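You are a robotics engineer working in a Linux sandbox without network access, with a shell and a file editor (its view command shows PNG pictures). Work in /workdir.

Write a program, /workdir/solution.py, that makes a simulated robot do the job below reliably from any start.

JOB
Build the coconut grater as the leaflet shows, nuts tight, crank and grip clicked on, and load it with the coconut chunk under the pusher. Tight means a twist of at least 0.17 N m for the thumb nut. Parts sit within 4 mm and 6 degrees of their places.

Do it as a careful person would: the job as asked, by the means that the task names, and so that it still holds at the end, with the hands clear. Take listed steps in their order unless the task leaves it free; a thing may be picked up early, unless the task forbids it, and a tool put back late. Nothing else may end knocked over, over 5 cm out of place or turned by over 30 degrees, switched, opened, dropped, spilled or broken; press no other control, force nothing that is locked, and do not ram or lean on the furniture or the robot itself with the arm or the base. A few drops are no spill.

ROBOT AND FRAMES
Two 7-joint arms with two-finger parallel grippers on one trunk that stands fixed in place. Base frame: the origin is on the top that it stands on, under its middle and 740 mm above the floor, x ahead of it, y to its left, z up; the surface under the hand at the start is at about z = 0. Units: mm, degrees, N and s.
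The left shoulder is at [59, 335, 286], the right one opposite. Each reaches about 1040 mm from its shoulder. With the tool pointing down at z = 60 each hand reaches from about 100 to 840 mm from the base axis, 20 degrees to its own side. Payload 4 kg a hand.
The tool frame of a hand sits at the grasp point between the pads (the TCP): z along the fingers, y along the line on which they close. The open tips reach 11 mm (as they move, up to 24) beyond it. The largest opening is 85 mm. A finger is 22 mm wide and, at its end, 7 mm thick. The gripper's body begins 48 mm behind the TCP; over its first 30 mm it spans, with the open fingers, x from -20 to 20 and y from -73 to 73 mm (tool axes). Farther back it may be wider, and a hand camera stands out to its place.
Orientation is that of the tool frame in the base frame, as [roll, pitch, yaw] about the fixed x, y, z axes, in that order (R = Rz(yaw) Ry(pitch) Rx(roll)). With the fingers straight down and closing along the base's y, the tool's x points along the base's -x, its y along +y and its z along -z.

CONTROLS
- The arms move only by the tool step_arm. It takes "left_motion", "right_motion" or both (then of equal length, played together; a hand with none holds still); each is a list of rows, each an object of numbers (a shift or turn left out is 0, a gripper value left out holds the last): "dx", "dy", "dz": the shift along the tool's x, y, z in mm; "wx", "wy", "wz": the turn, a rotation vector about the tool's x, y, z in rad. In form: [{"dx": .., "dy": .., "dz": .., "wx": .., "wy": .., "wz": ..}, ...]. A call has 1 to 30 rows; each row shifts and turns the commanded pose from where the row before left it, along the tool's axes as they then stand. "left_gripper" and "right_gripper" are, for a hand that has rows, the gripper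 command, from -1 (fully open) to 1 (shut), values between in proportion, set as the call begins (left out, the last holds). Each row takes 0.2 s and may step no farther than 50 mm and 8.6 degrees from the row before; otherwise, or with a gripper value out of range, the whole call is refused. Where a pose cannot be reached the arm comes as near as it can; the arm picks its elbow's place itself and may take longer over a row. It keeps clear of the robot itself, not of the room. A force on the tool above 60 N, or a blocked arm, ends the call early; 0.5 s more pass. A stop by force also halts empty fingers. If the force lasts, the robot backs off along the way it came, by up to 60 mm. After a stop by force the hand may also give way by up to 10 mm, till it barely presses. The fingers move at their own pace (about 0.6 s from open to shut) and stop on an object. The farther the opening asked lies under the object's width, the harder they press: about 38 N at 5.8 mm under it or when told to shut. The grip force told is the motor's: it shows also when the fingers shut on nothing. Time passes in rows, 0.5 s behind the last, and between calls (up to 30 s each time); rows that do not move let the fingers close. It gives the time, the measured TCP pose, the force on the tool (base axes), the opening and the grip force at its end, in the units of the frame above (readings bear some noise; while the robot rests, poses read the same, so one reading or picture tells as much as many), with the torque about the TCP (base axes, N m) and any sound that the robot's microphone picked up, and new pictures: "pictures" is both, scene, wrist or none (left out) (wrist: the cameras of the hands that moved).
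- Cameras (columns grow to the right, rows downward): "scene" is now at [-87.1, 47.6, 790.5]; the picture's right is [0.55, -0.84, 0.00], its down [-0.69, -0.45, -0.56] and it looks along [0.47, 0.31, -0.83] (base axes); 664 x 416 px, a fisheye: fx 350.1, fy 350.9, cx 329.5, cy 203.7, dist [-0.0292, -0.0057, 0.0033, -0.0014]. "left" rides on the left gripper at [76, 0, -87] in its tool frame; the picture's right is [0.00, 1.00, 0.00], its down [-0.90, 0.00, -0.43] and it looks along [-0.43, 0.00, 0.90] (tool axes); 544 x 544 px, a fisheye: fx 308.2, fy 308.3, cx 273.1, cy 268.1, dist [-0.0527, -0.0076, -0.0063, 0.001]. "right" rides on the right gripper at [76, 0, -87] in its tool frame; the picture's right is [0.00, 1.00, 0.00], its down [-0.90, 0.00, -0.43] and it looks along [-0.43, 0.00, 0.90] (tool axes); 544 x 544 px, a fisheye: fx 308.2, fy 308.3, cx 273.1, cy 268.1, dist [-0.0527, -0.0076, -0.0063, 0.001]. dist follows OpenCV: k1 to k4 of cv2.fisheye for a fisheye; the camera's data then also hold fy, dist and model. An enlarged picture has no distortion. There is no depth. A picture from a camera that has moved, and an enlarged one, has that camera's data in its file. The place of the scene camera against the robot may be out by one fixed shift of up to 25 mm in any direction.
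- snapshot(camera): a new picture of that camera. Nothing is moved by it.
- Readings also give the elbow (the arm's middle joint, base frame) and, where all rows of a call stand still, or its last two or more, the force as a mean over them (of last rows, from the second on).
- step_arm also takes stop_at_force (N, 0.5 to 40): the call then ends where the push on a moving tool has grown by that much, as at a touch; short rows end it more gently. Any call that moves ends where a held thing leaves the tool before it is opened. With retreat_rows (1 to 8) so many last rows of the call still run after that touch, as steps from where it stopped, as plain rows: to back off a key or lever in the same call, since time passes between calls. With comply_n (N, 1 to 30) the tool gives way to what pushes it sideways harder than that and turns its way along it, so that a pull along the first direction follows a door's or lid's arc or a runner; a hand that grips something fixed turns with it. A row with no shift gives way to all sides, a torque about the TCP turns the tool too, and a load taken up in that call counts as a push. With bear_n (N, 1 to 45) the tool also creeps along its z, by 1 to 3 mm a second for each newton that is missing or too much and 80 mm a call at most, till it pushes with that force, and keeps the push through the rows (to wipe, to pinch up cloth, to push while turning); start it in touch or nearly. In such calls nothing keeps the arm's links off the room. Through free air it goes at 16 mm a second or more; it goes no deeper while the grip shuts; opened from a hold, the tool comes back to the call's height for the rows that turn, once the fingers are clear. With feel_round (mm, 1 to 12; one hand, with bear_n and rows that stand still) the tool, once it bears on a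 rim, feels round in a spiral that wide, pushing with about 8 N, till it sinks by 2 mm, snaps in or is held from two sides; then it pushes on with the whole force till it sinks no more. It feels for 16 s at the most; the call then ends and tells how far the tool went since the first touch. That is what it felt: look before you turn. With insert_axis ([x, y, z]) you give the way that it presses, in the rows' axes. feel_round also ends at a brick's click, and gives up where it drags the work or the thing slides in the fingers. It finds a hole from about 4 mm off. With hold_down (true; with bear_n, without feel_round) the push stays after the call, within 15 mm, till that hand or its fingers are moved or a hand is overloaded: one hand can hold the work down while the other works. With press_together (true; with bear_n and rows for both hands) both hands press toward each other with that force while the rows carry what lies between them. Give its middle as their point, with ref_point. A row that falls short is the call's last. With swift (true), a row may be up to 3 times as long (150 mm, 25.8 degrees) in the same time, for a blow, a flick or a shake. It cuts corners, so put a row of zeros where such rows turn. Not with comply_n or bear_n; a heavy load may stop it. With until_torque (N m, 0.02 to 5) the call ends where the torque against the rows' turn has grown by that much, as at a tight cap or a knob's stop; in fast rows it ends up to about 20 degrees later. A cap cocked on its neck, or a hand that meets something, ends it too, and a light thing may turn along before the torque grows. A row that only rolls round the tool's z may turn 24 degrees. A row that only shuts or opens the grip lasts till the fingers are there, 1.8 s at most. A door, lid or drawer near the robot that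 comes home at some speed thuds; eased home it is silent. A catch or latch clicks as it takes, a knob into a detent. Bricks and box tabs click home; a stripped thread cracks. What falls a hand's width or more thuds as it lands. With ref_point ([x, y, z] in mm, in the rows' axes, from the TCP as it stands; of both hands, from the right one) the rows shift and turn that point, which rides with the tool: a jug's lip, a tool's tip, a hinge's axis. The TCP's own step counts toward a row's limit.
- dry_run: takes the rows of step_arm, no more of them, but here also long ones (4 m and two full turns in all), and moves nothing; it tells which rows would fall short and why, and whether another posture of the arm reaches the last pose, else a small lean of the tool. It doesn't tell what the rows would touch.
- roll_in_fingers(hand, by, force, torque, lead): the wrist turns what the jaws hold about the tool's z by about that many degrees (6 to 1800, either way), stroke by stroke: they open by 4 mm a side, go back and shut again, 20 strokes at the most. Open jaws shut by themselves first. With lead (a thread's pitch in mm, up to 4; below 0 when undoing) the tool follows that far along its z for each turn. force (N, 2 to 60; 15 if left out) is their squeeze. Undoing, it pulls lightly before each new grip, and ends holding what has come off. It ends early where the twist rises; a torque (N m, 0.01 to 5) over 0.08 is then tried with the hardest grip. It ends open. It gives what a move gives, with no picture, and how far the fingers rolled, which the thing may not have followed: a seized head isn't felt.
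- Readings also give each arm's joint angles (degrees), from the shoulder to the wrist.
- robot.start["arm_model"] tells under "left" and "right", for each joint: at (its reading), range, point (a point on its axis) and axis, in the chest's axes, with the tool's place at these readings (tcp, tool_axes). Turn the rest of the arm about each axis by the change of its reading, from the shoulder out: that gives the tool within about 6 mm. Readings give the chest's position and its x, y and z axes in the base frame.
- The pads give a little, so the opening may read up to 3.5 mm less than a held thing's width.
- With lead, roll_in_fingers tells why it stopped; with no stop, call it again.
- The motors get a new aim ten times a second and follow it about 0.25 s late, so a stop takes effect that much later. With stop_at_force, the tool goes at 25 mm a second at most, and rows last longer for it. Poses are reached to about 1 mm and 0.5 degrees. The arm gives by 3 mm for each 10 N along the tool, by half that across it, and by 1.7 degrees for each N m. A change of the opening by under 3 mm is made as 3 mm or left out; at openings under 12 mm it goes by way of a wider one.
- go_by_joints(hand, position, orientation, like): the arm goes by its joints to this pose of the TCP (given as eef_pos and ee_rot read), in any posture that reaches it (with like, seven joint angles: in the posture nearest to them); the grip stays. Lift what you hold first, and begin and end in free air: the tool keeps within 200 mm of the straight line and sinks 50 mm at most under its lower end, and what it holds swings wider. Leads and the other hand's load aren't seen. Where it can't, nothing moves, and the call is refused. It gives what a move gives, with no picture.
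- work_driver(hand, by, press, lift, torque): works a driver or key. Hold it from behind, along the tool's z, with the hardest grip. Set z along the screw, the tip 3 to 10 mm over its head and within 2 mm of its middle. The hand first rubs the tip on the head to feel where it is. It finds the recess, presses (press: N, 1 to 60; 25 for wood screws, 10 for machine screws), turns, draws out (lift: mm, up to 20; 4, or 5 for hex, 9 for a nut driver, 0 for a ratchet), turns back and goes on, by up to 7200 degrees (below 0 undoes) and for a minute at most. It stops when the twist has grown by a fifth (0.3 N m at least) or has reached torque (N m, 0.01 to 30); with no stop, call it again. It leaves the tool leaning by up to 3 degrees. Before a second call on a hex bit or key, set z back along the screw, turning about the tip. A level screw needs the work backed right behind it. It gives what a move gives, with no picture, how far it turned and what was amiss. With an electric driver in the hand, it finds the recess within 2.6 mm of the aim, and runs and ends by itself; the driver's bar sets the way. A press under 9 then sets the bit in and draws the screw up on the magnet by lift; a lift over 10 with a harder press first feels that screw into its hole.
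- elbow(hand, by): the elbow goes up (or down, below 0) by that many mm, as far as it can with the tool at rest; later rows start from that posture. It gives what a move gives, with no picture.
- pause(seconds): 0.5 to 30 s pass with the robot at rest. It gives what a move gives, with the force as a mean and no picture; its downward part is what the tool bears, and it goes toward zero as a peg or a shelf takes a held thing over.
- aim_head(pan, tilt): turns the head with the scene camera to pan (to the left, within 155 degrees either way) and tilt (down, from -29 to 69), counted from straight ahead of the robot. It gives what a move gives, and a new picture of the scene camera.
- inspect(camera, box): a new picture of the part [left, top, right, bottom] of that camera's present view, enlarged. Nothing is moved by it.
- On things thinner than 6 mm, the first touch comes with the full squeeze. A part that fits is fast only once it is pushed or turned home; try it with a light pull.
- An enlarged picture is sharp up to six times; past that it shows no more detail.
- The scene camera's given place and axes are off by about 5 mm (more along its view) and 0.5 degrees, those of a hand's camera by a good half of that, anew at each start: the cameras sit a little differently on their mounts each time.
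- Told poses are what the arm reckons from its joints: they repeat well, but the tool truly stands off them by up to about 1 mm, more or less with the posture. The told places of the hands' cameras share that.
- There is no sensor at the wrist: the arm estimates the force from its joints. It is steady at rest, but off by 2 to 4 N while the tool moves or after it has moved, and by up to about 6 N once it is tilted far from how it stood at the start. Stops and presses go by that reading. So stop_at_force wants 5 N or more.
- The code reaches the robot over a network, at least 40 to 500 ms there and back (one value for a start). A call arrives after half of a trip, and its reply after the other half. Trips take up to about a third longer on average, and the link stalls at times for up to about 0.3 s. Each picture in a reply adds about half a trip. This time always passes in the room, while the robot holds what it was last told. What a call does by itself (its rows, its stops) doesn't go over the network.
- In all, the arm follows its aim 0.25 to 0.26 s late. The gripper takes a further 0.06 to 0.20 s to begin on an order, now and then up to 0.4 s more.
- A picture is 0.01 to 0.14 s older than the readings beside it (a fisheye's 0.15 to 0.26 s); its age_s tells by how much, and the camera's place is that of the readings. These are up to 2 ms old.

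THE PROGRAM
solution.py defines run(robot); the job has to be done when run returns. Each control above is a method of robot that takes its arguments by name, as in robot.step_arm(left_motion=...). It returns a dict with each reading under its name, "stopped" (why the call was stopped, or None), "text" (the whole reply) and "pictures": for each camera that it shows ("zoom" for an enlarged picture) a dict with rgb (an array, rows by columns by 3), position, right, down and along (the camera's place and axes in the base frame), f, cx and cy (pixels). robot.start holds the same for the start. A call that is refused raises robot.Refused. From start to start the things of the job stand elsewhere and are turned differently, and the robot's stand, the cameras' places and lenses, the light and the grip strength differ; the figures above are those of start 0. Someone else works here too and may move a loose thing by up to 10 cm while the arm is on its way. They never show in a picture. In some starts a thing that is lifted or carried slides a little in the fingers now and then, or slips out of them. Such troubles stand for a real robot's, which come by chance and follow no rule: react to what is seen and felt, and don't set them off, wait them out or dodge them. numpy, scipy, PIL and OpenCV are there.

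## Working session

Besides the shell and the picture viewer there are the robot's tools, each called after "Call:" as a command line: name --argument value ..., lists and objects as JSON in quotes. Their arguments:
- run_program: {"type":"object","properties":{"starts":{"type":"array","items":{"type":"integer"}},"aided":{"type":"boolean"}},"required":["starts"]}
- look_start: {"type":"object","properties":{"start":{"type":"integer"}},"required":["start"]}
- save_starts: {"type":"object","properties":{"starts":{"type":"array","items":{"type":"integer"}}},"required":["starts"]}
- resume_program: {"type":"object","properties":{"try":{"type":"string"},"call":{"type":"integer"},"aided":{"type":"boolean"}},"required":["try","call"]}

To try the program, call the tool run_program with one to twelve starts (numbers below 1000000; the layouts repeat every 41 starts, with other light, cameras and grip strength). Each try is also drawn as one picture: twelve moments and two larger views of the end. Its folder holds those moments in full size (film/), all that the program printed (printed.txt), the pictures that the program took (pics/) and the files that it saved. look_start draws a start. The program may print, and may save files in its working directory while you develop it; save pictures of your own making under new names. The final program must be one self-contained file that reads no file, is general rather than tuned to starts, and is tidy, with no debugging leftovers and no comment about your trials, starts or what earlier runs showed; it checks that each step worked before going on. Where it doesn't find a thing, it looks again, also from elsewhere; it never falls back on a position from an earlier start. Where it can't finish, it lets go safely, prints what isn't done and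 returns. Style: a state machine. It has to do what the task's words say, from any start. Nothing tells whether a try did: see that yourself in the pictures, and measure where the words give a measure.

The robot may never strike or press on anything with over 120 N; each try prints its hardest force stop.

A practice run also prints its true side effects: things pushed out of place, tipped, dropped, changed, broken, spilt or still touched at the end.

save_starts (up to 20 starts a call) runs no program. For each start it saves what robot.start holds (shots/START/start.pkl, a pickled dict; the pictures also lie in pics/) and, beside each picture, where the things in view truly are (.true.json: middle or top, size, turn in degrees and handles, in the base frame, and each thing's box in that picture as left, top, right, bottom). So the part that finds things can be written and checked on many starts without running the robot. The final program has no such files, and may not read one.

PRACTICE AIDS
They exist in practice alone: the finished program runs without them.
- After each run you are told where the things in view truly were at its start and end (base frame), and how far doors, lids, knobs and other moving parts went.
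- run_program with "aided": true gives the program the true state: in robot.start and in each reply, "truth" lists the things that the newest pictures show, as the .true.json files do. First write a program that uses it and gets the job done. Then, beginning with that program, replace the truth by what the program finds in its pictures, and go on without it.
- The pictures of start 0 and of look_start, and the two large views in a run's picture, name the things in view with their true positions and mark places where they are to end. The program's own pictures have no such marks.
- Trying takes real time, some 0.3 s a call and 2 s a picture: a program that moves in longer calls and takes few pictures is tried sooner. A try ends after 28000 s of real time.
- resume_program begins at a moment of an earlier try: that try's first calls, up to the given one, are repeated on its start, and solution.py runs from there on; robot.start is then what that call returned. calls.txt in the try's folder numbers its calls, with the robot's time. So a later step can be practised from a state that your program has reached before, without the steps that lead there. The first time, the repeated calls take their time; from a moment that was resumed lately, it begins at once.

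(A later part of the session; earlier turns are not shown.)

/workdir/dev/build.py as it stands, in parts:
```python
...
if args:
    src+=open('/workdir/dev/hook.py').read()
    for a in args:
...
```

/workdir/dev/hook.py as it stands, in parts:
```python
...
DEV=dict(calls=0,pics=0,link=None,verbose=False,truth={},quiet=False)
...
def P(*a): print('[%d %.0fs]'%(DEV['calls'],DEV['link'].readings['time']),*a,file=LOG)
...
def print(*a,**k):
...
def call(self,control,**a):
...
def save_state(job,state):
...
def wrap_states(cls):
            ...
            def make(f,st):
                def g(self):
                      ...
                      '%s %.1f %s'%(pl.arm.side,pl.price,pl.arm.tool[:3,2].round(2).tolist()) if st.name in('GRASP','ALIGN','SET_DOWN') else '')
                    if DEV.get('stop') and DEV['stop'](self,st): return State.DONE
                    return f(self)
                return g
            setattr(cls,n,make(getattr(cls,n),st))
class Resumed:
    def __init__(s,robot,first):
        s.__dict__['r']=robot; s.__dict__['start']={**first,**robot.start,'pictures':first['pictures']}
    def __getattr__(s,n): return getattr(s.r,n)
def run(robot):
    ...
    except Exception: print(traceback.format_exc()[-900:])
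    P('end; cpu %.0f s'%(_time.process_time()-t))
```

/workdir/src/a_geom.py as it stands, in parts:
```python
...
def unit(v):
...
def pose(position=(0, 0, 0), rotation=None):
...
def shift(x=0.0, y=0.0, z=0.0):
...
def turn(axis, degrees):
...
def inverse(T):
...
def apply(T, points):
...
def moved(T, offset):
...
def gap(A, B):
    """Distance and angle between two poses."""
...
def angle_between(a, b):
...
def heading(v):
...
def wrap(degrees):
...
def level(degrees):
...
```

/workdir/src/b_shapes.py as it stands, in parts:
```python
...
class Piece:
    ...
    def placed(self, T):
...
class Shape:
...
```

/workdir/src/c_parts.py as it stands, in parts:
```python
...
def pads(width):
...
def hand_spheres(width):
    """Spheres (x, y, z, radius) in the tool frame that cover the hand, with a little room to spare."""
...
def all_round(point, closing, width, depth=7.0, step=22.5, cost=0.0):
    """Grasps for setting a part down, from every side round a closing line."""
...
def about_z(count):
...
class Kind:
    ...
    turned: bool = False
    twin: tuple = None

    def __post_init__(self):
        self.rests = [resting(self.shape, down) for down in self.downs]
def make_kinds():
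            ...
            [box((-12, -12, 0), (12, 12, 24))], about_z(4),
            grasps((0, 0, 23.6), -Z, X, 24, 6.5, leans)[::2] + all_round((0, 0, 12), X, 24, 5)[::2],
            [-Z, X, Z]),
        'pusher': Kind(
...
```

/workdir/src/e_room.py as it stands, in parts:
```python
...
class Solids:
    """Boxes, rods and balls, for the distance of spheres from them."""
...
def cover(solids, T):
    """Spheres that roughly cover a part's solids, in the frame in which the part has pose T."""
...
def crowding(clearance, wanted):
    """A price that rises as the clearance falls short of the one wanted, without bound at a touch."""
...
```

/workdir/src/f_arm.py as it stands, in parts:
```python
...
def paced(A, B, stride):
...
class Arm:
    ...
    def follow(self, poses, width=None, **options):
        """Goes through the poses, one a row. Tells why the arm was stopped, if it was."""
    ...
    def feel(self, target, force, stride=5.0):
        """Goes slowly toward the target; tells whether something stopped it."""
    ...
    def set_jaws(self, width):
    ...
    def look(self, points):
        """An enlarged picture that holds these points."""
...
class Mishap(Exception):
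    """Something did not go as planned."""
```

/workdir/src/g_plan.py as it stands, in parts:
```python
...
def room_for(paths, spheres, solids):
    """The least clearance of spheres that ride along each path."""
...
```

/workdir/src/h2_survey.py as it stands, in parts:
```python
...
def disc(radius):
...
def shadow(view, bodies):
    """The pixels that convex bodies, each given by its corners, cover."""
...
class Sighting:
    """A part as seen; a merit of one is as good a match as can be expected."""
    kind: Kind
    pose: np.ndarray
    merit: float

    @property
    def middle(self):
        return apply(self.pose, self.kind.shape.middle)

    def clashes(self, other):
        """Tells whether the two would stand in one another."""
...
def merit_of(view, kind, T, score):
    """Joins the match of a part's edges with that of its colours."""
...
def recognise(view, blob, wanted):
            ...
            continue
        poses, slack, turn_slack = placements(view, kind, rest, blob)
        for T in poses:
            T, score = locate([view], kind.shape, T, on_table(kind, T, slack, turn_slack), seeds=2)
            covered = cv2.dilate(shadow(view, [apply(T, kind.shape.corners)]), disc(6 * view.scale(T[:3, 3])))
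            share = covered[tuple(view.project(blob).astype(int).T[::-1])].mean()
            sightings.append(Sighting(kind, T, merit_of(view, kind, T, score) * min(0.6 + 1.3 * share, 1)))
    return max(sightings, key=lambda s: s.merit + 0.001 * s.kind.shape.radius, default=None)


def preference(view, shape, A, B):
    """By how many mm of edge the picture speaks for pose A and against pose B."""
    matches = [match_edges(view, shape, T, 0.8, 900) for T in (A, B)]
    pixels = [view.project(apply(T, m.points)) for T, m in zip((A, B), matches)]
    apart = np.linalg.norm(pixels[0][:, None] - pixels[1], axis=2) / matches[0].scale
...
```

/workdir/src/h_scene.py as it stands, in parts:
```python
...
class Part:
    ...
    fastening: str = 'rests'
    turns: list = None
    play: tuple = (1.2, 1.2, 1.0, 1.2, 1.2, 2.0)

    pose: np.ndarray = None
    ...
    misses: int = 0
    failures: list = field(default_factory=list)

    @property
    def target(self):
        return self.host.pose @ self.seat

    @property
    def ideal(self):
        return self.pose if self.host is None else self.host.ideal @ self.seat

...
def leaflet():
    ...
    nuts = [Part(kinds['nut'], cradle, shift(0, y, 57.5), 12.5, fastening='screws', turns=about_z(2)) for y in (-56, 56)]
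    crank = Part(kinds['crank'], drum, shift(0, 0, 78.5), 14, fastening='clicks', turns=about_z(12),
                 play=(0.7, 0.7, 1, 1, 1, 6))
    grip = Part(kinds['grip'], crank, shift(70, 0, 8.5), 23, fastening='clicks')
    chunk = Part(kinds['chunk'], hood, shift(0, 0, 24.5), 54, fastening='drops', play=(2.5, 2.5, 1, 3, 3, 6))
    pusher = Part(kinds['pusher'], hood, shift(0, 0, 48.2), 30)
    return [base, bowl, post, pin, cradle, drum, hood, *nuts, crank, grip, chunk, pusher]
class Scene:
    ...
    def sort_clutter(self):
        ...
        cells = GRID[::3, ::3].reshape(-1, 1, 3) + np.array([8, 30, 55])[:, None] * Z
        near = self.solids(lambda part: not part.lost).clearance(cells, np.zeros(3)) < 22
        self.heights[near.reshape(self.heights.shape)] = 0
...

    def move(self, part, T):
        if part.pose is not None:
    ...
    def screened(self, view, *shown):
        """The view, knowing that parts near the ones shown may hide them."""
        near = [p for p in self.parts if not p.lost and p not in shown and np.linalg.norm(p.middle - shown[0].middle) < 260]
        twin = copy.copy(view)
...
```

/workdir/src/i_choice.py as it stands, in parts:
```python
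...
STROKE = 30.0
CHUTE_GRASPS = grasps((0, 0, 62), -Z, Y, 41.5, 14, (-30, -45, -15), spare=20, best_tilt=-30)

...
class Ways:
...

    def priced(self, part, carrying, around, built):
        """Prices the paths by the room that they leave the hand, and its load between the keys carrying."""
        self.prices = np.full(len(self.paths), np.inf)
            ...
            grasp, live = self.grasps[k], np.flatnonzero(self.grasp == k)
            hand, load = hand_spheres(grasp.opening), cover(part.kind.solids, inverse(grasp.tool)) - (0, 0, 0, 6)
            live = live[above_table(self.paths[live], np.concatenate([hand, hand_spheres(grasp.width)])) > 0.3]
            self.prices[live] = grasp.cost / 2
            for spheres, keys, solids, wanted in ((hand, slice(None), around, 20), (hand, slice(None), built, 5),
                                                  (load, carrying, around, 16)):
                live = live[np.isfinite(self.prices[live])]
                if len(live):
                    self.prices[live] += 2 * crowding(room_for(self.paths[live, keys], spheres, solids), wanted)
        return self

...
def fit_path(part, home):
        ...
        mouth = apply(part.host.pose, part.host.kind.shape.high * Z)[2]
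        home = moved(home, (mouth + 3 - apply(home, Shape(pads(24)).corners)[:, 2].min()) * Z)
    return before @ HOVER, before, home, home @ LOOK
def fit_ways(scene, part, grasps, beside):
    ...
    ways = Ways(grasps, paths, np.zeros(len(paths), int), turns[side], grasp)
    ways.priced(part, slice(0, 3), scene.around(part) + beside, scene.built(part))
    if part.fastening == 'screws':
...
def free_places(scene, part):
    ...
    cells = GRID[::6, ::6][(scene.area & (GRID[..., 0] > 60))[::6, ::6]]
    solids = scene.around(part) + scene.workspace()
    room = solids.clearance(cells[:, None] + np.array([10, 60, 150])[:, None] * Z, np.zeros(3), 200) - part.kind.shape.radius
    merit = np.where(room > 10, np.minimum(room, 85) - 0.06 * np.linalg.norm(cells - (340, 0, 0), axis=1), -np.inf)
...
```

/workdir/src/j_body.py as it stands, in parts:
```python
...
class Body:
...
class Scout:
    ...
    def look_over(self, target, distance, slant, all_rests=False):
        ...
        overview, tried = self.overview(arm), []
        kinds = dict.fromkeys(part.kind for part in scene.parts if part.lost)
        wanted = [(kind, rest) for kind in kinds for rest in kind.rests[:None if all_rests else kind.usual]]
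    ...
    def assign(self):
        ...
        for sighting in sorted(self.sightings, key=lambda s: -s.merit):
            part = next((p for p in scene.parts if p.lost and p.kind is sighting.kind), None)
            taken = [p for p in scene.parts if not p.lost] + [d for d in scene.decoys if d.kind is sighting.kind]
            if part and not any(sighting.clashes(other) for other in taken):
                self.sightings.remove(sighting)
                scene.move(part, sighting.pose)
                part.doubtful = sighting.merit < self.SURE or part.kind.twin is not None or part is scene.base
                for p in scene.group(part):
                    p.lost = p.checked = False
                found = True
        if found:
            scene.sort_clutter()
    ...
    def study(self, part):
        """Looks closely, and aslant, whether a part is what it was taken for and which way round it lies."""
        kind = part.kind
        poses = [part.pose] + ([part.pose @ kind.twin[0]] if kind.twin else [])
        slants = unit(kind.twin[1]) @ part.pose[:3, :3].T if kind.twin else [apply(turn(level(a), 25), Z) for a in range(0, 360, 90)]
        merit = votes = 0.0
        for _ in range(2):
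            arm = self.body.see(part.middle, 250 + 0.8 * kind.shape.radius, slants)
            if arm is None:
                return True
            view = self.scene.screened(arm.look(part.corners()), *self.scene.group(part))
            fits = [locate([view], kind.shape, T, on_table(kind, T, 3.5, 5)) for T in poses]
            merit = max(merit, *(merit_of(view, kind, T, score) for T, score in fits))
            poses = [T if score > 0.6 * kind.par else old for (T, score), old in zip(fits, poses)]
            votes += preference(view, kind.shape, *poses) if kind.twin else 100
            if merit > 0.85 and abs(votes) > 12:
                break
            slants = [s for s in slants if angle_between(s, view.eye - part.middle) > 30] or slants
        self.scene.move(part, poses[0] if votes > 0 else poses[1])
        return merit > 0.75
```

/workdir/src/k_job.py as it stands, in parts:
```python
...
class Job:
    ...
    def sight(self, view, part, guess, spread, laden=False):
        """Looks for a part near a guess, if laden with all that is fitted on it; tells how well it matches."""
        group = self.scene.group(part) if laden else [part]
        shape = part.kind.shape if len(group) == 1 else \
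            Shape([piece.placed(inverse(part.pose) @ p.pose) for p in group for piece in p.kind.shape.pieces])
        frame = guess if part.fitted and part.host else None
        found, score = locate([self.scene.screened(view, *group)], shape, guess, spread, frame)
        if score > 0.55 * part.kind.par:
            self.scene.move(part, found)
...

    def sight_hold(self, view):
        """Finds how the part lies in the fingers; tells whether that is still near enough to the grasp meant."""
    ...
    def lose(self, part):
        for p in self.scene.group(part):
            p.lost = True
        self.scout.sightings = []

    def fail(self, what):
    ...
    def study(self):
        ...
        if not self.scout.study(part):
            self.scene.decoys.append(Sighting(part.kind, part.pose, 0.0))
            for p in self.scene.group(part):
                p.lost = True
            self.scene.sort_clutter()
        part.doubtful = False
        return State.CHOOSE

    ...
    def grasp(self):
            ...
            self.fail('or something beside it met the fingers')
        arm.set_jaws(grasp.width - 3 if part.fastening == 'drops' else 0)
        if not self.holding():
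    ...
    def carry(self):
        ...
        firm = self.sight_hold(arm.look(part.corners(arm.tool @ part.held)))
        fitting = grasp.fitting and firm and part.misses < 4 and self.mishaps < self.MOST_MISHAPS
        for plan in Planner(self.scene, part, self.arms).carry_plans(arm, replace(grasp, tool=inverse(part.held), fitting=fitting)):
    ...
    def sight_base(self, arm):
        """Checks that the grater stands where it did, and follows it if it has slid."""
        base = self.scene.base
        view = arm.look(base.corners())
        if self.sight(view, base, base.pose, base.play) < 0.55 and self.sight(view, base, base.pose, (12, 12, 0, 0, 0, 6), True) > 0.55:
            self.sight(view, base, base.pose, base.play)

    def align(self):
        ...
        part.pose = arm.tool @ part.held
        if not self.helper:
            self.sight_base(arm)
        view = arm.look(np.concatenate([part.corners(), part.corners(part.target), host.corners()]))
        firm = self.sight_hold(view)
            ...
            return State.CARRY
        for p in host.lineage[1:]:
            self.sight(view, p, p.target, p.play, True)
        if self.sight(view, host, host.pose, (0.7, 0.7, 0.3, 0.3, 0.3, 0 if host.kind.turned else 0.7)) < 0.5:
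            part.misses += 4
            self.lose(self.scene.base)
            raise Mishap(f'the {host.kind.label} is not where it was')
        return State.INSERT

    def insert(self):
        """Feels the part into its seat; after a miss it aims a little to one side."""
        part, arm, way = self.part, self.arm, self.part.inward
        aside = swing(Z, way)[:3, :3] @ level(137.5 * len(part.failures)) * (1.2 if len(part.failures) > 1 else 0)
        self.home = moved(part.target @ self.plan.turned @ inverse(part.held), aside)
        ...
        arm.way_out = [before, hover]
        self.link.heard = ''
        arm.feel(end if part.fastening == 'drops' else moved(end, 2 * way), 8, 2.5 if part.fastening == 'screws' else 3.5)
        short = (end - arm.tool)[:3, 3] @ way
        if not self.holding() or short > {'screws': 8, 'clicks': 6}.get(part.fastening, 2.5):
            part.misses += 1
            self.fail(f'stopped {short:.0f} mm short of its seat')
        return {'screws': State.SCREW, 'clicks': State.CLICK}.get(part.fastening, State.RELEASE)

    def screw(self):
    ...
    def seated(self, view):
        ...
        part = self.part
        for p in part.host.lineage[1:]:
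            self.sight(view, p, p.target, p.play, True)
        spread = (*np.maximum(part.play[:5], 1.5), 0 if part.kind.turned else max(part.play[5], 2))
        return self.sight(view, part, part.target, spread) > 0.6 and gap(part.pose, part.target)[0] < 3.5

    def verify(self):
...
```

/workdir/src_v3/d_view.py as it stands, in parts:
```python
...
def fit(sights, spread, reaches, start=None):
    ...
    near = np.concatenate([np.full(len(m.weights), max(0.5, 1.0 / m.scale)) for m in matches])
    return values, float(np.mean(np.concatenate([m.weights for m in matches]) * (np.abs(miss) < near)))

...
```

```bash
cd /workdir; cp -r src src_v4; python3 - <<'EOF'
import re
def sub(f,a,b,n=1):
    s=open(f).read(); assert s.count(a)>=1,(f,a); 
    if n==1: assert s.count(a)==1,(f,a,s.count(a))
    open(f,'w').write(s.replace(a,b))
S='src/h_scene.py'
sub(S,"""    failures: list = field(default_factory=list)

    @property
    def target(self):""","""    failures: list = field(default_factory=list)
    rivals: list = field(default_factory=list)

    @property
    def known(self):
        return not self.lost and (self.host is None or not self.fitted or self.host.known)

    @property
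    def target(self):""")
sub(S,"self.solids(lambda part: not part.lost)","self.solids(lambda part: part.known)")
sub(S,"near = [p for p in self.parts if not p.lost and p not in shown","near = [p for p in self.parts if p.known and p not in shown")
sub(S,"""    def move(self, part, T):""","""    def appearance(self, part):
        \"\"\"The part's kind, in the shape that it has with all that is fitted on it.\"\"\"
        group = self.group(part)
        if len(group) == 1:
            return part.kind
        pieces = [piece.placed(inverse(part.pose) @ p.pose) for p in group for piece in p.kind.shape.pieces]
        return replace(part.kind, shape=Shape(pieces))

    def move(self, part, T):""")
sub(S,"""    pusher = Part(kinds['pusher'], hood, shift(0, 0, 48.2), 30)""","""    pusher = Part(kinds['pusher'], hood, shift(0, 0, 48.2), 30, fastening='drops', play=(1.2, 1.2, 1.2, 2, 2, 3))""")

S='src/h2_survey.py'
sub(S,'''    """A part as seen; a merit of one is as good a match as can be expected."""
    kind: Kind
    pose: np.ndarray
    merit: float
''','''    """A part as seen; a merit of one is as good a match as can be expected.

    share: how much of the blob it accounts for. rivals: poses on other sides that match nearly as well.
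    """
    kind: Kind
    pose: np.ndarray
    merit: float = 0.0
    share: float = 0.0
    rivals: list = field(default_factory=list)
''')
sub(S,"""        poses, slack, turn_slack = placements(view, kind, rest, blob)
        for T in poses:
            T, score = locate([view], kind.shape, T, on_table(kind, T, slack, turn_slack), seeds=2)
            covered = cv2.dilate(shadow(view, [apply(T, kind.shape.corners)]), disc(6 * view.scale(T[:3, 3])))
            share = covered[tuple(view.project(blob).astype(int).T[::-1])].mean()
            sightings.append(Sighting(kind, T, merit_of(view, kind, T, score) * min(0.6 + 1.3 * share, 1)))
    return max(sightings, key=lambda s: s.merit + 0.001 * s.kind.shape.radius, default=None)
""","""        poses, slack, turn_slack = placements(view, kind, rest, blob)
        tried = []
        for T in poses:
            T, score = locate([view], kind.shape, T, on_table(kind, T, slack, turn_slack), seeds=2)
            covered = cv2.dilate(shadow(view, [apply(T, kind.shape.corners)]), disc(6 * view.scale(T[:3, 3])))
            share = covered[tuple(view.project(blob).astype(int).T[::-1])].mean()
            tried.append(Sighting(kind, T, merit_of(view, kind, T, score) * min(0.6 + 1.3 * share, 1), share))
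        sightings += sorted(tried, key=lambda s: s.merit)[-1:]
    best = max(sightings, key=lambda s: s.merit + 0.1 * s.share + 0.001 * s.kind.shape.radius, default=None)
    if best:
        best.rivals = [s.pose for s in sightings if s is not best and s.kind is best.kind and s.merit > best.merit - 0.2]
    return best
""")

S='src/d_view.py'
sub(S,"""    return values, float(np.mean(np.concatenate([m.weights for m in matches]) * (np.abs(miss) < near)))""",
"""    return values, float(np.concatenate([m.weights for m in matches]) @ (np.abs(miss) < near) / max(len(miss), 40))""")

S='src/j_body.py'
sub(S,"""        kinds = dict.fromkeys(part.kind for part in scene.parts if part.lost)""","""        kinds = dict.fromkeys(scene.appearance(part) for part in scene.parts if part.lost)""")
sub(S,"known = [part.corners() for part in scene.parts if not part.lost] + \\","known = [part.corners() for part in scene.parts if part.known] + \\")
sub(S,"""            part = next((p for p in scene.parts if p.lost and p.kind is sighting.kind), None)
            taken = [p for p in scene.parts if not p.lost] + [d for d in scene.decoys if d.kind is sighting.kind]
            if part and not any(sighting.clashes(other) for other in taken):
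                self.sightings.remove(sighting)
                scene.move(part, sighting.pose)
                part.doubtful = sighting.merit < self.SURE or part.kind.twin is not None or part is scene.base
                for p in scene.group(part):
                    p.lost = p.checked = False
                found = True
""","""            part = next((p for p in scene.parts if p.lost and p.kind.label == sighting.kind.label), None)
            if part is None:
                continue
            taken = [p for p in scene.parts if p.known] + [decoy for decoy in scene.decoys if decoy.kind is part.kind]
            if not any(sighting.clashes(other) for other in taken):
                self.sightings.remove(sighting)
                part.doubtful = bool(sighting.merit < self.SURE or sighting.rivals or part.kind.twin or part is scene.base)
                scene.move(part, sighting.pose)
                part.rivals, part.lost, part.checked, found = sighting.rivals, False, False, True
""")
sub(S,"""        kind = part.kind
        poses = [part.pose] + ([part.pose @ kind.twin[0]] if kind.twin else [])
        slants = unit(kind.twin[1]) @ part.pose[:3, :3].T if kind.twin else [apply(turn(level(a), 25), Z) for a in range(0, 360, 90)]
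        merit = votes = 0.0
        for _ in range(2):
            arm = self.body.see(part.middle, 250 + 0.8 * kind.shape.radius, slants)
            if arm is None:
                return True
            view = self.scene.screened(arm.look(part.corners()), *self.scene.group(part))
            fits = [locate([view], kind.shape, T, on_table(kind, T, 3.5, 5)) for T in poses]
            merit = max(merit, *(merit_of(view, kind, T, score) for T, score in fits))
            poses = [T if score > 0.6 * kind.par else old for (T, score), old in zip(fits, poses)]
            votes += preference(view, kind.shape, *poses) if kind.twin else 100
            if merit > 0.85 and abs(votes) > 12:
                break
            slants = [s for s in slants if angle_between(s, view.eye - part.middle) > 30] or slants
        self.scene.move(part, poses[0] if votes > 0 else poses[1])
        return merit > 0.75
""","""        kind, poses = self.scene.appearance(part), [part.pose, *part.rivals]
        slants = [apply(turn(level(a), 38 if part.rivals else 25), Z) for a in range(0, 360, 90)]
        if kind.twin:
            slants = unit(kind.twin[1]) @ part.pose[:3, :3].T
        merit = votes = 0.0

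        def refined(T):
            found, score = locate([view], kind.shape, T, on_table(kind, T, 3.5, 5))
            return Sighting(kind, found if score > 0.6 * kind.par else T, merit_of(view, kind, found, score))

        for _ in range(3 if kind.twin else 2):
            arm = self.body.see(part.middle, 250 + 0.8 * kind.shape.radius, slants)
            if arm is None:
                return True
            view = arm.look(np.concatenate([apply(T, kind.shape.corners) for T in poses]))
            view = self.scene.screened(view, *self.scene.group(part))
            pair = [max(map(refined, poses), key=lambda sighting: sighting.merit)]
            if kind.twin:
                pair.append(refined(pair[0].pose @ kind.twin[0]))
            votes += preference(view, kind.shape, pair[0].pose, pair[1].pose) if kind.twin else 100
            merit, poses = max(merit, *(sighting.merit for sighting in pair)), [pair[0].pose]
            if merit > 0.85 and abs(votes) > 20:
                break
            slants = [s for s in slants if angle_between(s, view.eye - part.middle) > 30] or slants
        self.scene.move(part, pair[0 if votes > 0 else 1].pose)
        return merit > 0.75
""")

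S='src/i_choice.py'
sub(S,'''    def priced(self, part, carrying, around, built):
        """Prices the paths by the room that they leave the hand, and its load between the keys carrying."""''',
'''    def priced(self, part, carrying, around, built, spare=(0, -6)):
        """Prices the paths by the room that they leave the hand, and its load between the keys carrying.

        spare: the least room that the hand and the load must keep from the things around.
        """''')
sub(S,"hand, load = hand_spheres(grasp.opening), cover(part.kind.solids, inverse(grasp.tool)) - (0, 0, 0, 6)","hand, load = hand_spheres(grasp.opening), cover(part.kind.solids, inverse(grasp.tool))")
sub(S,"""            for spheres, keys, solids, wanted in ((hand, slice(None), around, 20), (hand, slice(None), built, 5),
                                                  (load, carrying, around, 16)):
                live = live[np.isfinite(self.prices[live])]
                if len(live):
                    self.prices[live] += 2 * crowding(room_for(self.paths[live, keys], spheres, solids), wanted)
""","""            for spheres, keys, solids, least, wanted in ((hand, slice(None), around, spare[0], 20),
                                                         (hand, slice(None), built, 0, 5),
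                                                         (load, carrying, around, spare[1], 10)):
                live = live[np.isfinite(self.prices[live])]
                if len(live):
                    room = room_for(self.paths[live, keys], spheres, solids)
                    self.prices[live] += 2 * crowding(room - least, wanted - least)
""")
sub(S,"ways.priced(part, slice(0, 3), scene.around(part) + beside, scene.built(part))","ways.priced(part, slice(0, 3), scene.around(part) + beside, scene.built(part), (4, 4))")
sub(S,"""    solids = scene.around(part) + scene.workspace()
""","""    solids = scene.around(part) + scene.workspace() + Solids(balls=[np.append(scene.due.middle, 90)] * (part is not scene.due))
""")
sub(S,"apply(home, Shape(pads(24)).corners)[:, 2].min()","apply(home, PAD_CORNERS)[:, 2].min()")
sub(S,"""CHUTE_GRASPS =""","""PAD_CORNERS = Shape(pads(24)).corners
CHUTE_GRASPS =""")
EOF
python3 - <<'EOF'
import json,glob
d=json.load(open(sorted(glob.glob('/workdir/shots/0/pics/*scene*.true.json'))[0]))
print(type(d)); 
for t in (d if isinstance(d,list) else d.get('things',d)): print(t)
EOF
ls runs/039_start0 | grep -v '^[LR][0-9]' | grep -v state_ ; tail -5 runs/039_start0/calls.txt
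```

```text
<class 'dict'>
{'name': 'green grater base', 'centre': [435.0, 199.0, 23.0], 'size': [190.0, 120.0, 46.0], 'yaw': -91.0, 'tilt': 0, 'foot_top_z': [0.0, 46.0], 'box': [344, 174, 425, 240]}
{'name': 'white catch bowl', 'centre': [437.0, 444.0, 21.0], 'size': [86.0, 86.0, 43.0], 'yaw': -155.0, 'tilt': 0, 'foot_top_z': [0.0, 43.0], 'box': [295, 146, 325, 174]}
{'name': 'square post', 'centre': [529.0, 353.0, 51.0], 'size': [28.0, 28.0, 101.0], 'yaw': 112.0, 'tilt': 0, 'foot_top_z': [0.0, 101.0], 'box': [348, 134, 362, 163]}
{'name': 'lock pin', 'centre': [160.0, 156.0, 9.0], 'size': [18.0, 71.0, 18.0], 'yaw': 180.0, 'tilt': 0, 'foot_top_z': [0.0, 18.0], 'box': [331, 285, 359, 306]}
{'name': 'drum cradle', 'centre': [295.0, 297.0, 35.0], 'size': [56.0, 132.0, 70.0], 'yaw': 20.0, 'tilt': 0, 'foot_top_z': [0.0, 70.0], 'box': [298, 205, 353, 233]}
{'name': 'grater drum', 'centre': [388.0, -48.0, 46.0], 'size': [50.0, 50.0, 92.0], 'yaw': 17.0, 'tilt': 0, 'foot_top_z': [0.0, 93.0], 'box': [450, 246, 476, 273]}
{'name': 'feed hood', 'centre': [261.0, 448.0, 39.0], 'size': [56.0, 132.0, 78.0], 'yaw': 123.0, 'tilt': 0, 'foot_top_z': [0.0, 78.0], 'box': [259, 185, 283, 232]}
{'name': 'coconut chunk', 'centre': [531.0, 202.0, 12.0], 'size': [24.0, 24.0, 24.0], 'yaw': -72.0, 'tilt': 0, 'foot_top_z': [0.0, 24.0], 'box': [396, 173, 406, 185]}
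{'name': 'wooden pusher', 'centre': [465.0, 2.0, 35.0], 'size': [32.0, 32.0, 69.0], 'yaw': 171.0, 'tilt': 0, 'foot_top_z': [0.0, 69.0], 'box': [446, 216, 467, 240]}
{'name': 'thumb nut', 'centre': [304.0, -87.0, 12.0], 'size': [25.0, 24.0, 24.0], 'yaw': -47.0, 'tilt': 0, 'foot_top_z': [0.0, 24.0], 'box': [456, 290, 469, 302]}
{'name': 'thumb nut', 'centre': [367.0, 57.0, 12.0], 'size': [25.0, 24.0, 24.0], 'yaw': -145.0, 'tilt': 0, 'foot_top_z': [0.0, 24.0], 'box': [417, 242, 429, 254]}
{'name': 'grater crank', 'centre': [289.0, 26.0, 11.0], 'size': [90.0, 24.0, 32.0], 'yaw': 54.0, 'tilt': 88, 'foot_top_z': [-4.0, 25.0], 'box': [404, 264, 430, 300]}
{'name': 'crank grip', 'centre': [188.0, -9.0, 11.0], 'size': [24.0, 24.0, 45.0], 'yaw': 24.0, 'tilt': 88, 'foot_top_z': [-1.0, 24.0], 'box': [408, 311, 419, 332]}
{'name': 'brass top nut', 'centre': [380.0, -170.0, 11.0], 'size': [27.0, 26.0, 21.0], 'yaw': -90.0, 'tilt': 0, 'foot_top_z': [0.0, 21.0], 'box': [493, 282, 505, 293]}
{'name': 'rusty cone', 'centre': [450.0, -170.0, 26.0], 'size': [32.0, 30.0, 52.0], 'yaw': -90.0, 'tilt': 0, 'foot_top_z': [0.0, 52.0], 'box': [501, 255, 518, 273]}
{'name': 'scrap tin', 'centre': [260.0, -205.0, 11.0], 'size': [100.0, 100.0, 22.0], 'yaw': -90.0, 'tilt': 0, 'foot_top_z': [0.0, 22.0], 'box': [468, 303, 521, 363]}
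calls.txt
film
film.png
first.pkl
log.txt
pics
printed.txt
solution.py
483 1601.1 s inspect
484 1608.3 s inspect
485 1611.0 s inspect
486 1616.1 s go_by_joints
487 1620.2 s go_by_joints
```

```bash
cd /workdir; python3 - <<'EOF'
def sub(f,a,b,n=1):
    s=open(f).read(); assert s.count(a)>=1,(f,a); 
    if n==1: assert s.count(a)==1,(f,a,s.count(a))
    open(f,'w').write(s.replace(a,b))
S='src/k_job.py'
sub(S,"""        group = self.scene.group(part) if laden else [part]
        shape = part.kind.shape if len(group) == 1 else \\
            Shape([piece.placed(inverse(part.pose) @ p.pose) for p in group for piece in p.kind.shape.pieces])
        frame = guess if part.fitted and part.host else None
        found, score = locate([self.scene.screened(view, *group)], shape, guess, spread, frame)
""","""        group, kind = (self.scene.group(part), self.scene.appearance(part)) if laden else ([part], part.kind)
        frame = guess if part.fitted and part.host else None
        found, score = locate([self.scene.screened(view, *group)], kind.shape, guess, spread, frame)
""")
sub(S,"""        for p in self.scene.group(part):
            p.lost = True
        self.scout.sightings = []
""","""        part.lost, self.scout.sightings = True, []
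""")
sub(S,"""            self.scene.decoys.append(Sighting(part.kind, part.pose, 0.0))
            for p in self.scene.group(part):
                p.lost = True
            self.scene.sort_clutter()
        part.doubtful = False
""","""            self.scene.decoys.append(Sighting(part.kind, part.pose))
            part.lost = True
            self.scene.sort_clutter()
        part.doubtful, part.rivals = False, []
""")
sub(S,"arm.set_jaws(grasp.width - 3 if part.fastening == 'drops' else 0)","arm.set_jaws(grasp.width - 3 if part.kind.delicate else 0)")
sub(S,'''        """Checks that the grater stands where it did, and follows it if it has slid."""
        base = self.scene.base
        view = arm.look(base.corners())
        if self.sight(view, base, base.pose, base.play) < 0.55 and self.sight(view, base, base.pose, (12, 12, 0, 0, 0, 6), True) > 0.55:
            self.sight(view, base, base.pose, base.play)
''','''        """Checks that the grater stands where it did, and follows it if it has slid; tells how well it matches."""
        base = self.scene.base
        view = arm.look(base.corners())
        merit = self.sight(view, base, base.pose, base.play)
        if merit < 0.55 and self.sight(view, base, base.pose, (12, 12, 0, 0, 0, 6), True) > 0.55:
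            merit = self.sight(view, base, base.pose, base.play)
        return merit
''')
sub(S,"""        if not self.helper:
            self.sight_base(arm)
        view = arm.look(""","""        merits = [] if self.helper else [self.sight_base(arm)]
        view = arm.look(""")
sub(S,"""        for p in host.lineage[1:]:
            self.sight(view, p, p.target, p.play, True)
        if self.sight(view, host, host.pose, (0.7, 0.7, 0.3, 0.3, 0.3, 0 if host.kind.turned else 0.7)) < 0.5:
            part.misses += 4
            self.lose(self.scene.base)
            raise Mishap(f'the {host.kind.label} is not where it was')
        return State.INSERT
""","""        merits += [self.sight_seated(view, p) for p in host.lineage[1:]]
        merits.append(self.sight(view, host, host.pose, (0.7, 0.7, 0.3, 0.3, 0.3, 0 if host.kind.turned else 0.7)))
        if max(merits) < 0.55:
            self.lose(self.scene.base)
            raise Mishap('the grater is not where it was')
        return State.INSERT
""")
sub(S,'''    def sight_hold(self, view):''','''    def sight_seated(self, view, part, slack=0.0):
        """Looks for a fitted part within its play on its seat; the crank may also stand at another angle."""
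        spread = (*np.maximum(part.play[:5], slack), 0 if part.kind.turned else max(part.play[5], slack))
        if not part.swings:
            return self.sight(view, part, part.target, spread, True)
        merit = self.sight(view, part, part.target @ turn(Z, heading((inverse(part.target) @ part.pose)[:3, 0])), spread, True)
        return merit if merit > 0.75 else self.sight(view, part, part.target, (*spread[:5], 90), True)

    def sight_hold(self, view):''')
sub(S,"""        for p in part.host.lineage[1:]:
            self.sight(view, p, p.target, p.play, True)
        spread = (*np.maximum(part.play[:5], 1.5), 0 if part.kind.turned else max(part.play[5], 2))
        return self.sight(view, part, part.target, spread) > 0.6 and gap(part.pose, part.target)[0] < 3.5
""","""        for p in part.host.lineage[1:]:
            self.sight_seated(view, p)
        return self.sight_seated(view, part, 1.5) > 0.6 and gap(part.pose, part.target)[0] < 3.5
""")
sub(S,"""        self.link.heard = ''
        arm.feel(end if part.fastening == 'drops' else moved(end, 2 * way), 8, 2.5 if part.fastening == 'screws' else 3.5)
        short = (end - arm.tool)[:3, 3] @ way
        if not self.holding() or short > {'screws': 8, 'clicks': 6}.get(part.fastening, 2.5):
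            part.misses += 1
            self.fail(f'stopped {short:.0f} mm short of its seat')
        return {'screws': State.SCREW, 'clicks': State.CLICK}.get(part.fastening, State.RELEASE)
""","""        if part.host is base:
            stood, part.pose = base.pose, arm.tool @ part.held
            if self.sight_base(arm) < 0.45 or gap(stood, base.pose)[0] > 4:
                raise Mishap('the base has moved')
            base.pose = stood
        self.link.heard = ''
        near, beyond = moved(end, -3 * way), moved(end, (0 if part.fastening == 'drops' else 4) * way)
        arm.follow(paced(before, near, 2.5 if part.fastening == 'screws' else 3.5) + paced(near, beyond, 1.2), stop_at_force=8)
        short = (end - arm.tool)[:3, 3] @ way
        if not self.holding() or short > {'screws': 8, 'clicks': 6}.get(part.fastening, 5):
            part.misses += 1
            self.fail(f'stopped {short:.0f} mm short of its seat')
        if part.fastening == 'rests' and short > 0:
            arm.follow(paced(arm.aim, moved(arm.aim, (short + 0.5) * way), 1.5))
        return {'screws': State.SCREW, 'clicks': State.CLICK}.get(part.fastening, State.RELEASE)
""")
sub(S,"""            stood, part.pose = base.pose, arm.tool @ part.held
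            if self.sight_base(arm) < 0.45 or gap(stood, base.pose)[0] > 4:
                raise Mishap('the base has moved')
            base.pose = stood
""","""            stood, part.pose = base.pose, arm.tool @ part.held
            if self.sight_base(arm) < 0.45 or gap(stood, base.pose)[0] > 4:
                raise Mishap('the base has moved')
""")
sub(S,"part, arm, way = self.part, self.arm, self.part.inward\n        aside","part, arm, way, base = self.part, self.arm, self.part.inward, self.scene.base\n        aside")
sub(S,"fitting = grasp.fitting and firm and part.misses < 4 and self.mishaps < self.MOST_MISHAPS","fitting = grasp.fitting and firm and part.misses < 4 and self.scene.base.known and self.mishaps < self.MOST_MISHAPS")
S='src/c_parts.py'
sub(S,"""    twin: tuple = None
""","""    twin: tuple = None
    delicate: bool = False
""")
sub(S,"""all_round((0, 0, 12), X, 24, 5)[::2],
            [-Z, X, Z]),""","""all_round((0, 0, 12), X, 24, 5)[::2],
            [-Z, X, Z], delicate=True),""")
S='src/h_scene.py'
sub(S,"""    turns: list = None
""","""    turns: list = None
    swings: bool = False
""")
sub(S,"""fastening='clicks', turns=about_z(12),
                 play=""","""fastening='clicks', swings=True,
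                 turns=[turn(Z, angle) for angle in range(-120, 121, 30)], play=""")
EOF
grep -n "crank = " -A2 src/h_scene.py; cat dev/t17.py; cat dev/layouts.py | head -60
```

```text
78:    crank = Part(kinds['crank'], drum, shift(0, 0, 78.5), 14, fastening='clicks', swings=True,
79-                 turns=[turn(Z, angle) for angle in range(-120, 121, 30)], play=(0.7, 0.7, 1, 1, 1, 6))
80-    grip = Part(kinds['grip'], crank, shift(70, 0, 8.5), 23, fastening='clicks')
exec(open('/workdir/dev/load.py').read()); exec(open('/workdir/dev/fake.py').read()); exec(open('/workdir/dev/layouts.py').read())
def nm(p): return p.kind.label.split()[-1]
for s in map(int,sys.argv[1:]):
    link=Link(FakeRobot(pickle.load(open(f'shots/{s}/start.pkl','rb')))); arms=[Arm(link,'left'),Arm(link,'right')]
    sc,_,_=layout(s)
    for p in sc.parts: p.lost=False
    for a in arms: link.readings[a.side+'_joint angles']=np.degrees(a.rest)
    out=[]; t=time.time()
    b=better_base(sc,arms)
    if b is not None:
        out.append('BASE(%.0f,%.0f:%.0f>%.0f%s)'%(*gap(sc.base.pose,b),building_price(sc,arms,sc.base.pose),building_price(sc,arms,b),' blocked'*int(room_for(np.array([[sc.base.pose,b]]),cover(sc.base.kind.solids[:1],np.eye(4)),sc.around())[0]<2))); sc.move(sc.base,b)
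    def errands():
        due=sc.due
        for p in sc.parts:
            if not p.fitted and p is not due and not p.checked and cornered(sc,p,arms): yield p
        yield due
        yield from blockers(sc,due,arms)
    for n in range(24):
        if sc.due is None: break
        for p in errands():
            pl=Planner(sc,p,arms); plans=pl.fetch_plans()
            if plans: break
        else:
            p=sc.due; out.append('!!%s(%.0f,%s)'%(nm(p),Planner(sc,p,arms).fetch_price(),[round(Planner(sc,p,arms).fittings(a,p.kind.grasps).cheapest().min(),1) for a in arms])); p.pose=p.target; p.fitted=True; continue
        f=plans[0]; p.held=inverse(f.grasp.tool); link.readings[f.arm.side+'_joint angles']=np.degrees(f.last)
        c=Planner(sc,p,arms).carry_plans(f.arm,f.grasp); p.held=None; link.readings[f.arm.side+'_joint angles']=np.degrees(f.arm.rest)
        if not c: out.append('??'+nm(p)); p.pose=p.target; p.fitted=True; continue
        if c[0].spot is None: out.append('%s%.0f'%(f.arm.side[0],f.price)); p.pose=p.target; p.fitted=True
        else: out.append('[%s%s %s%.0f]'%(nm(p),'' if p is sc.due else '*',f.arm.side[0],f.price)); p.pose=c[0].spot; p.moves+=1; p.checked=False
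    print('%2d'%s,' '.join(out),'%.0fs'%(time.time()-t),flush=True)
# offline: scenes from the saved truth
exec(open('/workdir/dev/truth.py').read())
NAMES={'green grater base':[0],'white catch bowl':[1],'square post':[2],'lock pin':[3],'drum cradle':[4],'grater drum':[5],'feed hood':[6],'thumb nut':[7,8],'grater crank':[9],'crank grip':[10],'coconut chunk':[11],'wooden pusher':[12]}
def true_pose(kind,i,t):
    T=turn(Z,t['yaw']-(90 if i==10 else 0))@kind.rests[0]
    c=apply(T,kind.shape.middle); return shift(t['centre'][0]-c[0],t['centre'][1]-c[1],0)@T
def layout(s,things=None):
    sc=Scene(); things=things or start_truth(s); free={k:list(v) for k,v in NAMES.items()}; sc.clutter=Solids(); other=[]
    for t in things:
        if t['name'] in free:
            if free[t['name']]:
                i=free[t['name']].pop(0); sc.parts[i].pose=true_pose(sc.parts[i].kind,i,t)
        elif 'leaflet' not in t['name'] and 'card' not in t['name']: other.append(t)
    off={'brass top nut':(0,0),'rusty cone':(70,0),'scrap tin':(-120,-35)}
    t=next(t for t in other if t['name'] in off); nx,ny=np.array(t['centre'][:2])-off[t['name']]
    dev_room(sc,nx,ny); return sc,other,(nx,ny)
```

```bash
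cd /workdir; python3 - <<'EOF'
def sub(f,a,b):
    s=open(f).read(); assert s.count(a)==1,(f,a,s.count(a)); open(f,'w').write(s.replace(a,b))
sub('src/i_choice.py',"home = moved(home, (mouth + 3 - apply(home, PAD_CORNERS)[:, 2].min()) * Z)","home = moved(home, max(mouth + 3 - apply(home, PAD_CORNERS)[:, 2].min(), 0) * Z)")
H='dev/hook.py'
sub(H,"""                    if DEV.get('stop') and DEV['stop'](self,st): return State.DONE
""","""                    if DEV.get('stop') and DEV['stop'](self,st): return State.DONE
                    if self.mishaps>DEV.get('mishaps',9) or _time.process_time()>DEV.get('cpu',900) or self.link.readings['time']>DEV.get('simtime',2600):
                        print('DEV LIMIT'); return State.DONE
                    if st.name=='SEARCH':
                        DEV['searches']=DEV.get('searches',0)+1
                        if DEV['searches']>7: print('DEV LIMIT searches'); return State.DONE
""")
sub(H,"""    P('end; cpu %.0f s'%(_time.process_time()-t))""","""    P('end; cpu %.0f s'%(_time.process_time()-t)); save_state(job,State.DONE)
    if 'truth' in job.link.readings: audit(job)
def audit(job):
    ts=job.link.call('snapshot',camera='scene').get('truth',[]); sc=job.scene
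    b=[t for t in ts if t['name'].endswith('base')]
    if not b: return P('audit: no base')
    B=shift(*b[0]['centre'][:2],0)@turn(Z,b[0]['yaw']); sc.base.pose=B; out=[]
    for p in sc.parts[1:]:
        name=p.kind.label.split()[-1]; c=[t for t in ts if t['name'].endswith(name) and 'top' not in t['name'] and 'mill' not in t['name']]
        if not c or not p.fitted: out.append(name+' ?'); continue
        want=apply(p.ideal,p.kind.shape.middle); t=min(c,key=lambda t:np.linalg.norm(t['centre']-want))
        out.append('%s%s y%.0f t%s'%(name,((t['centre']-want)@B[:3,:3]).round().astype(int).tolist(),wrap(t['yaw']-b[0]['yaw']),t['tilt']))
    P('audit',' '.join(out).replace(', ',','))""")
EOF
export OMP_NUM_THREADS=1; (python3 dev/t17.py $(seq 0 2 28) > /tmp/a.txt 2>&1 & python3 dev/t17.py $(seq 1 2 27) > /tmp/b.txt 2>&1; wait); sort -n /tmp/a.txt /tmp/b.txt | cut -c1-220
```

```text
 0 l1 l1 r4 r2 r1 l3 l2 l1 r2 r8 l4 l1 7s
 1 l1 r2 r6 r2 r4 l2 l2 r1 l4 r4 r4 l2 8s
 2 l1 l1 r6 r3 r1 r5 r2 r2 r9 l11 l1 l2 8s
 3 l1 l1 r6 r2 r2 r3 l1 l1 r10 r3 r3 r2 7s
 4 l1 l1 r4 r2 r2 [hood r11] l2 r2 l2 r2 [grip l9] r2 l1 l2 27s
 5 l1 l2 r3 r2 r2 l2 l2 l1 r2 [grip l10] r2 l2 l1 16s
 6 l1 l1 r7 l1 r2 l4 r2 l2 r2 r1 l1 l1 7s
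 7 l1 r2 r9 l1 l2 l3 l2 [nut r8] l2 r2 r4 l1 l1 10s
 8 l1 r1 l4 r2 r3 r4 l3 r2 r2 [grip l9] r2 l2 l1 17s
 9 BASE(40,24:inf>1) l1 r2 r5 r3 r2 l3 r1 l2 r3 r3 l2 l1 15s
10 l1 l1 l4 l2 l2 [hood r10] l3 l2 l1 r5 r4 l2 l2 15s
11 l1 r2 [pin l19] [pin r11] r4 l2 l2 l2 l1 l2 r2 [grip l9] r2 r3 l2 19s
12 l1 r2 [nut* l8] r4 l1 r2 l2 l1 r2 r1 r2 r2 r3 11s
13 l1 l1 r3 r10 l2 l3 [nut r8] l1 l3 [crank r11] r3 [grip l9] r2 l2 l2 24s
14 BASE(20,24:inf>1) l1 l1 [drum* l7] l3 r2 r1 [hood l8] l2 r2 l1 r2 r2 r7 l1 34s
15 l1 l1 r4 l1 r1 [hood r9] l1 l2 r1 [crank l11] r3 [grip l9] r3 r2 l2 27s
16 l1 l1 r4 l4 r1 l3 l2 l2 r9 r3 l2 l2 9s
17 l1 l2 r3 r4 r1 l3 r2 l2 r3 [grip r10] r3 l2 l1 17s
18 l2 l1 r4 l3 r2 r2 l2 l1 r2 r10 l2 l2 8s
19 l1 l1 l4 r2 l4 r3 r3 l2 l5 l5 r2 r9 8s
20 l1 l1 r6 r2 r1 r5 r2 l2 [crank l9] r3 [grip r10] r2 l4 l2 21s
21 l1 l1 [drum* l8] r4 l2 r2 r2 l2 l1 [crank r9] r3 r3 r4 l2 22s
22 l1 l1 [nut* r7] [pin r14] r4 r2 r2 l4 l1 l1 [crank l9] r2 r4 l1 l1 20s
23 l1 l4 r14 l2 r2 l6 l2 [nut l10] l3 r7 r3 r3 l2 12s
24 l1 l1 [nut* r8] r8 l1 r2 l4 l1 l2 r2 r3 l1 l2 12s
25 l1 l1 [pin l13] l7 l2 l5 l2 [nut r9] l1 l2 l3 [grip r10] l3 r4 l1 23s
26 l1 r3 r3 l1 r6 l2 l2 l2 r3 l7 r5 r2 7s
27 l1 l1 r11 r5 r2 l3 [nut l11] l4 l1 r5 [grip r10] r2 l2 l1 17s
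28 l1 l1 l7 l1 r2 l6 r2 l2 r2 r3 l1 l2 8s
```

```bash
cd /workdir; python3 dev/build.py dev
```

```text
2618 lines
```

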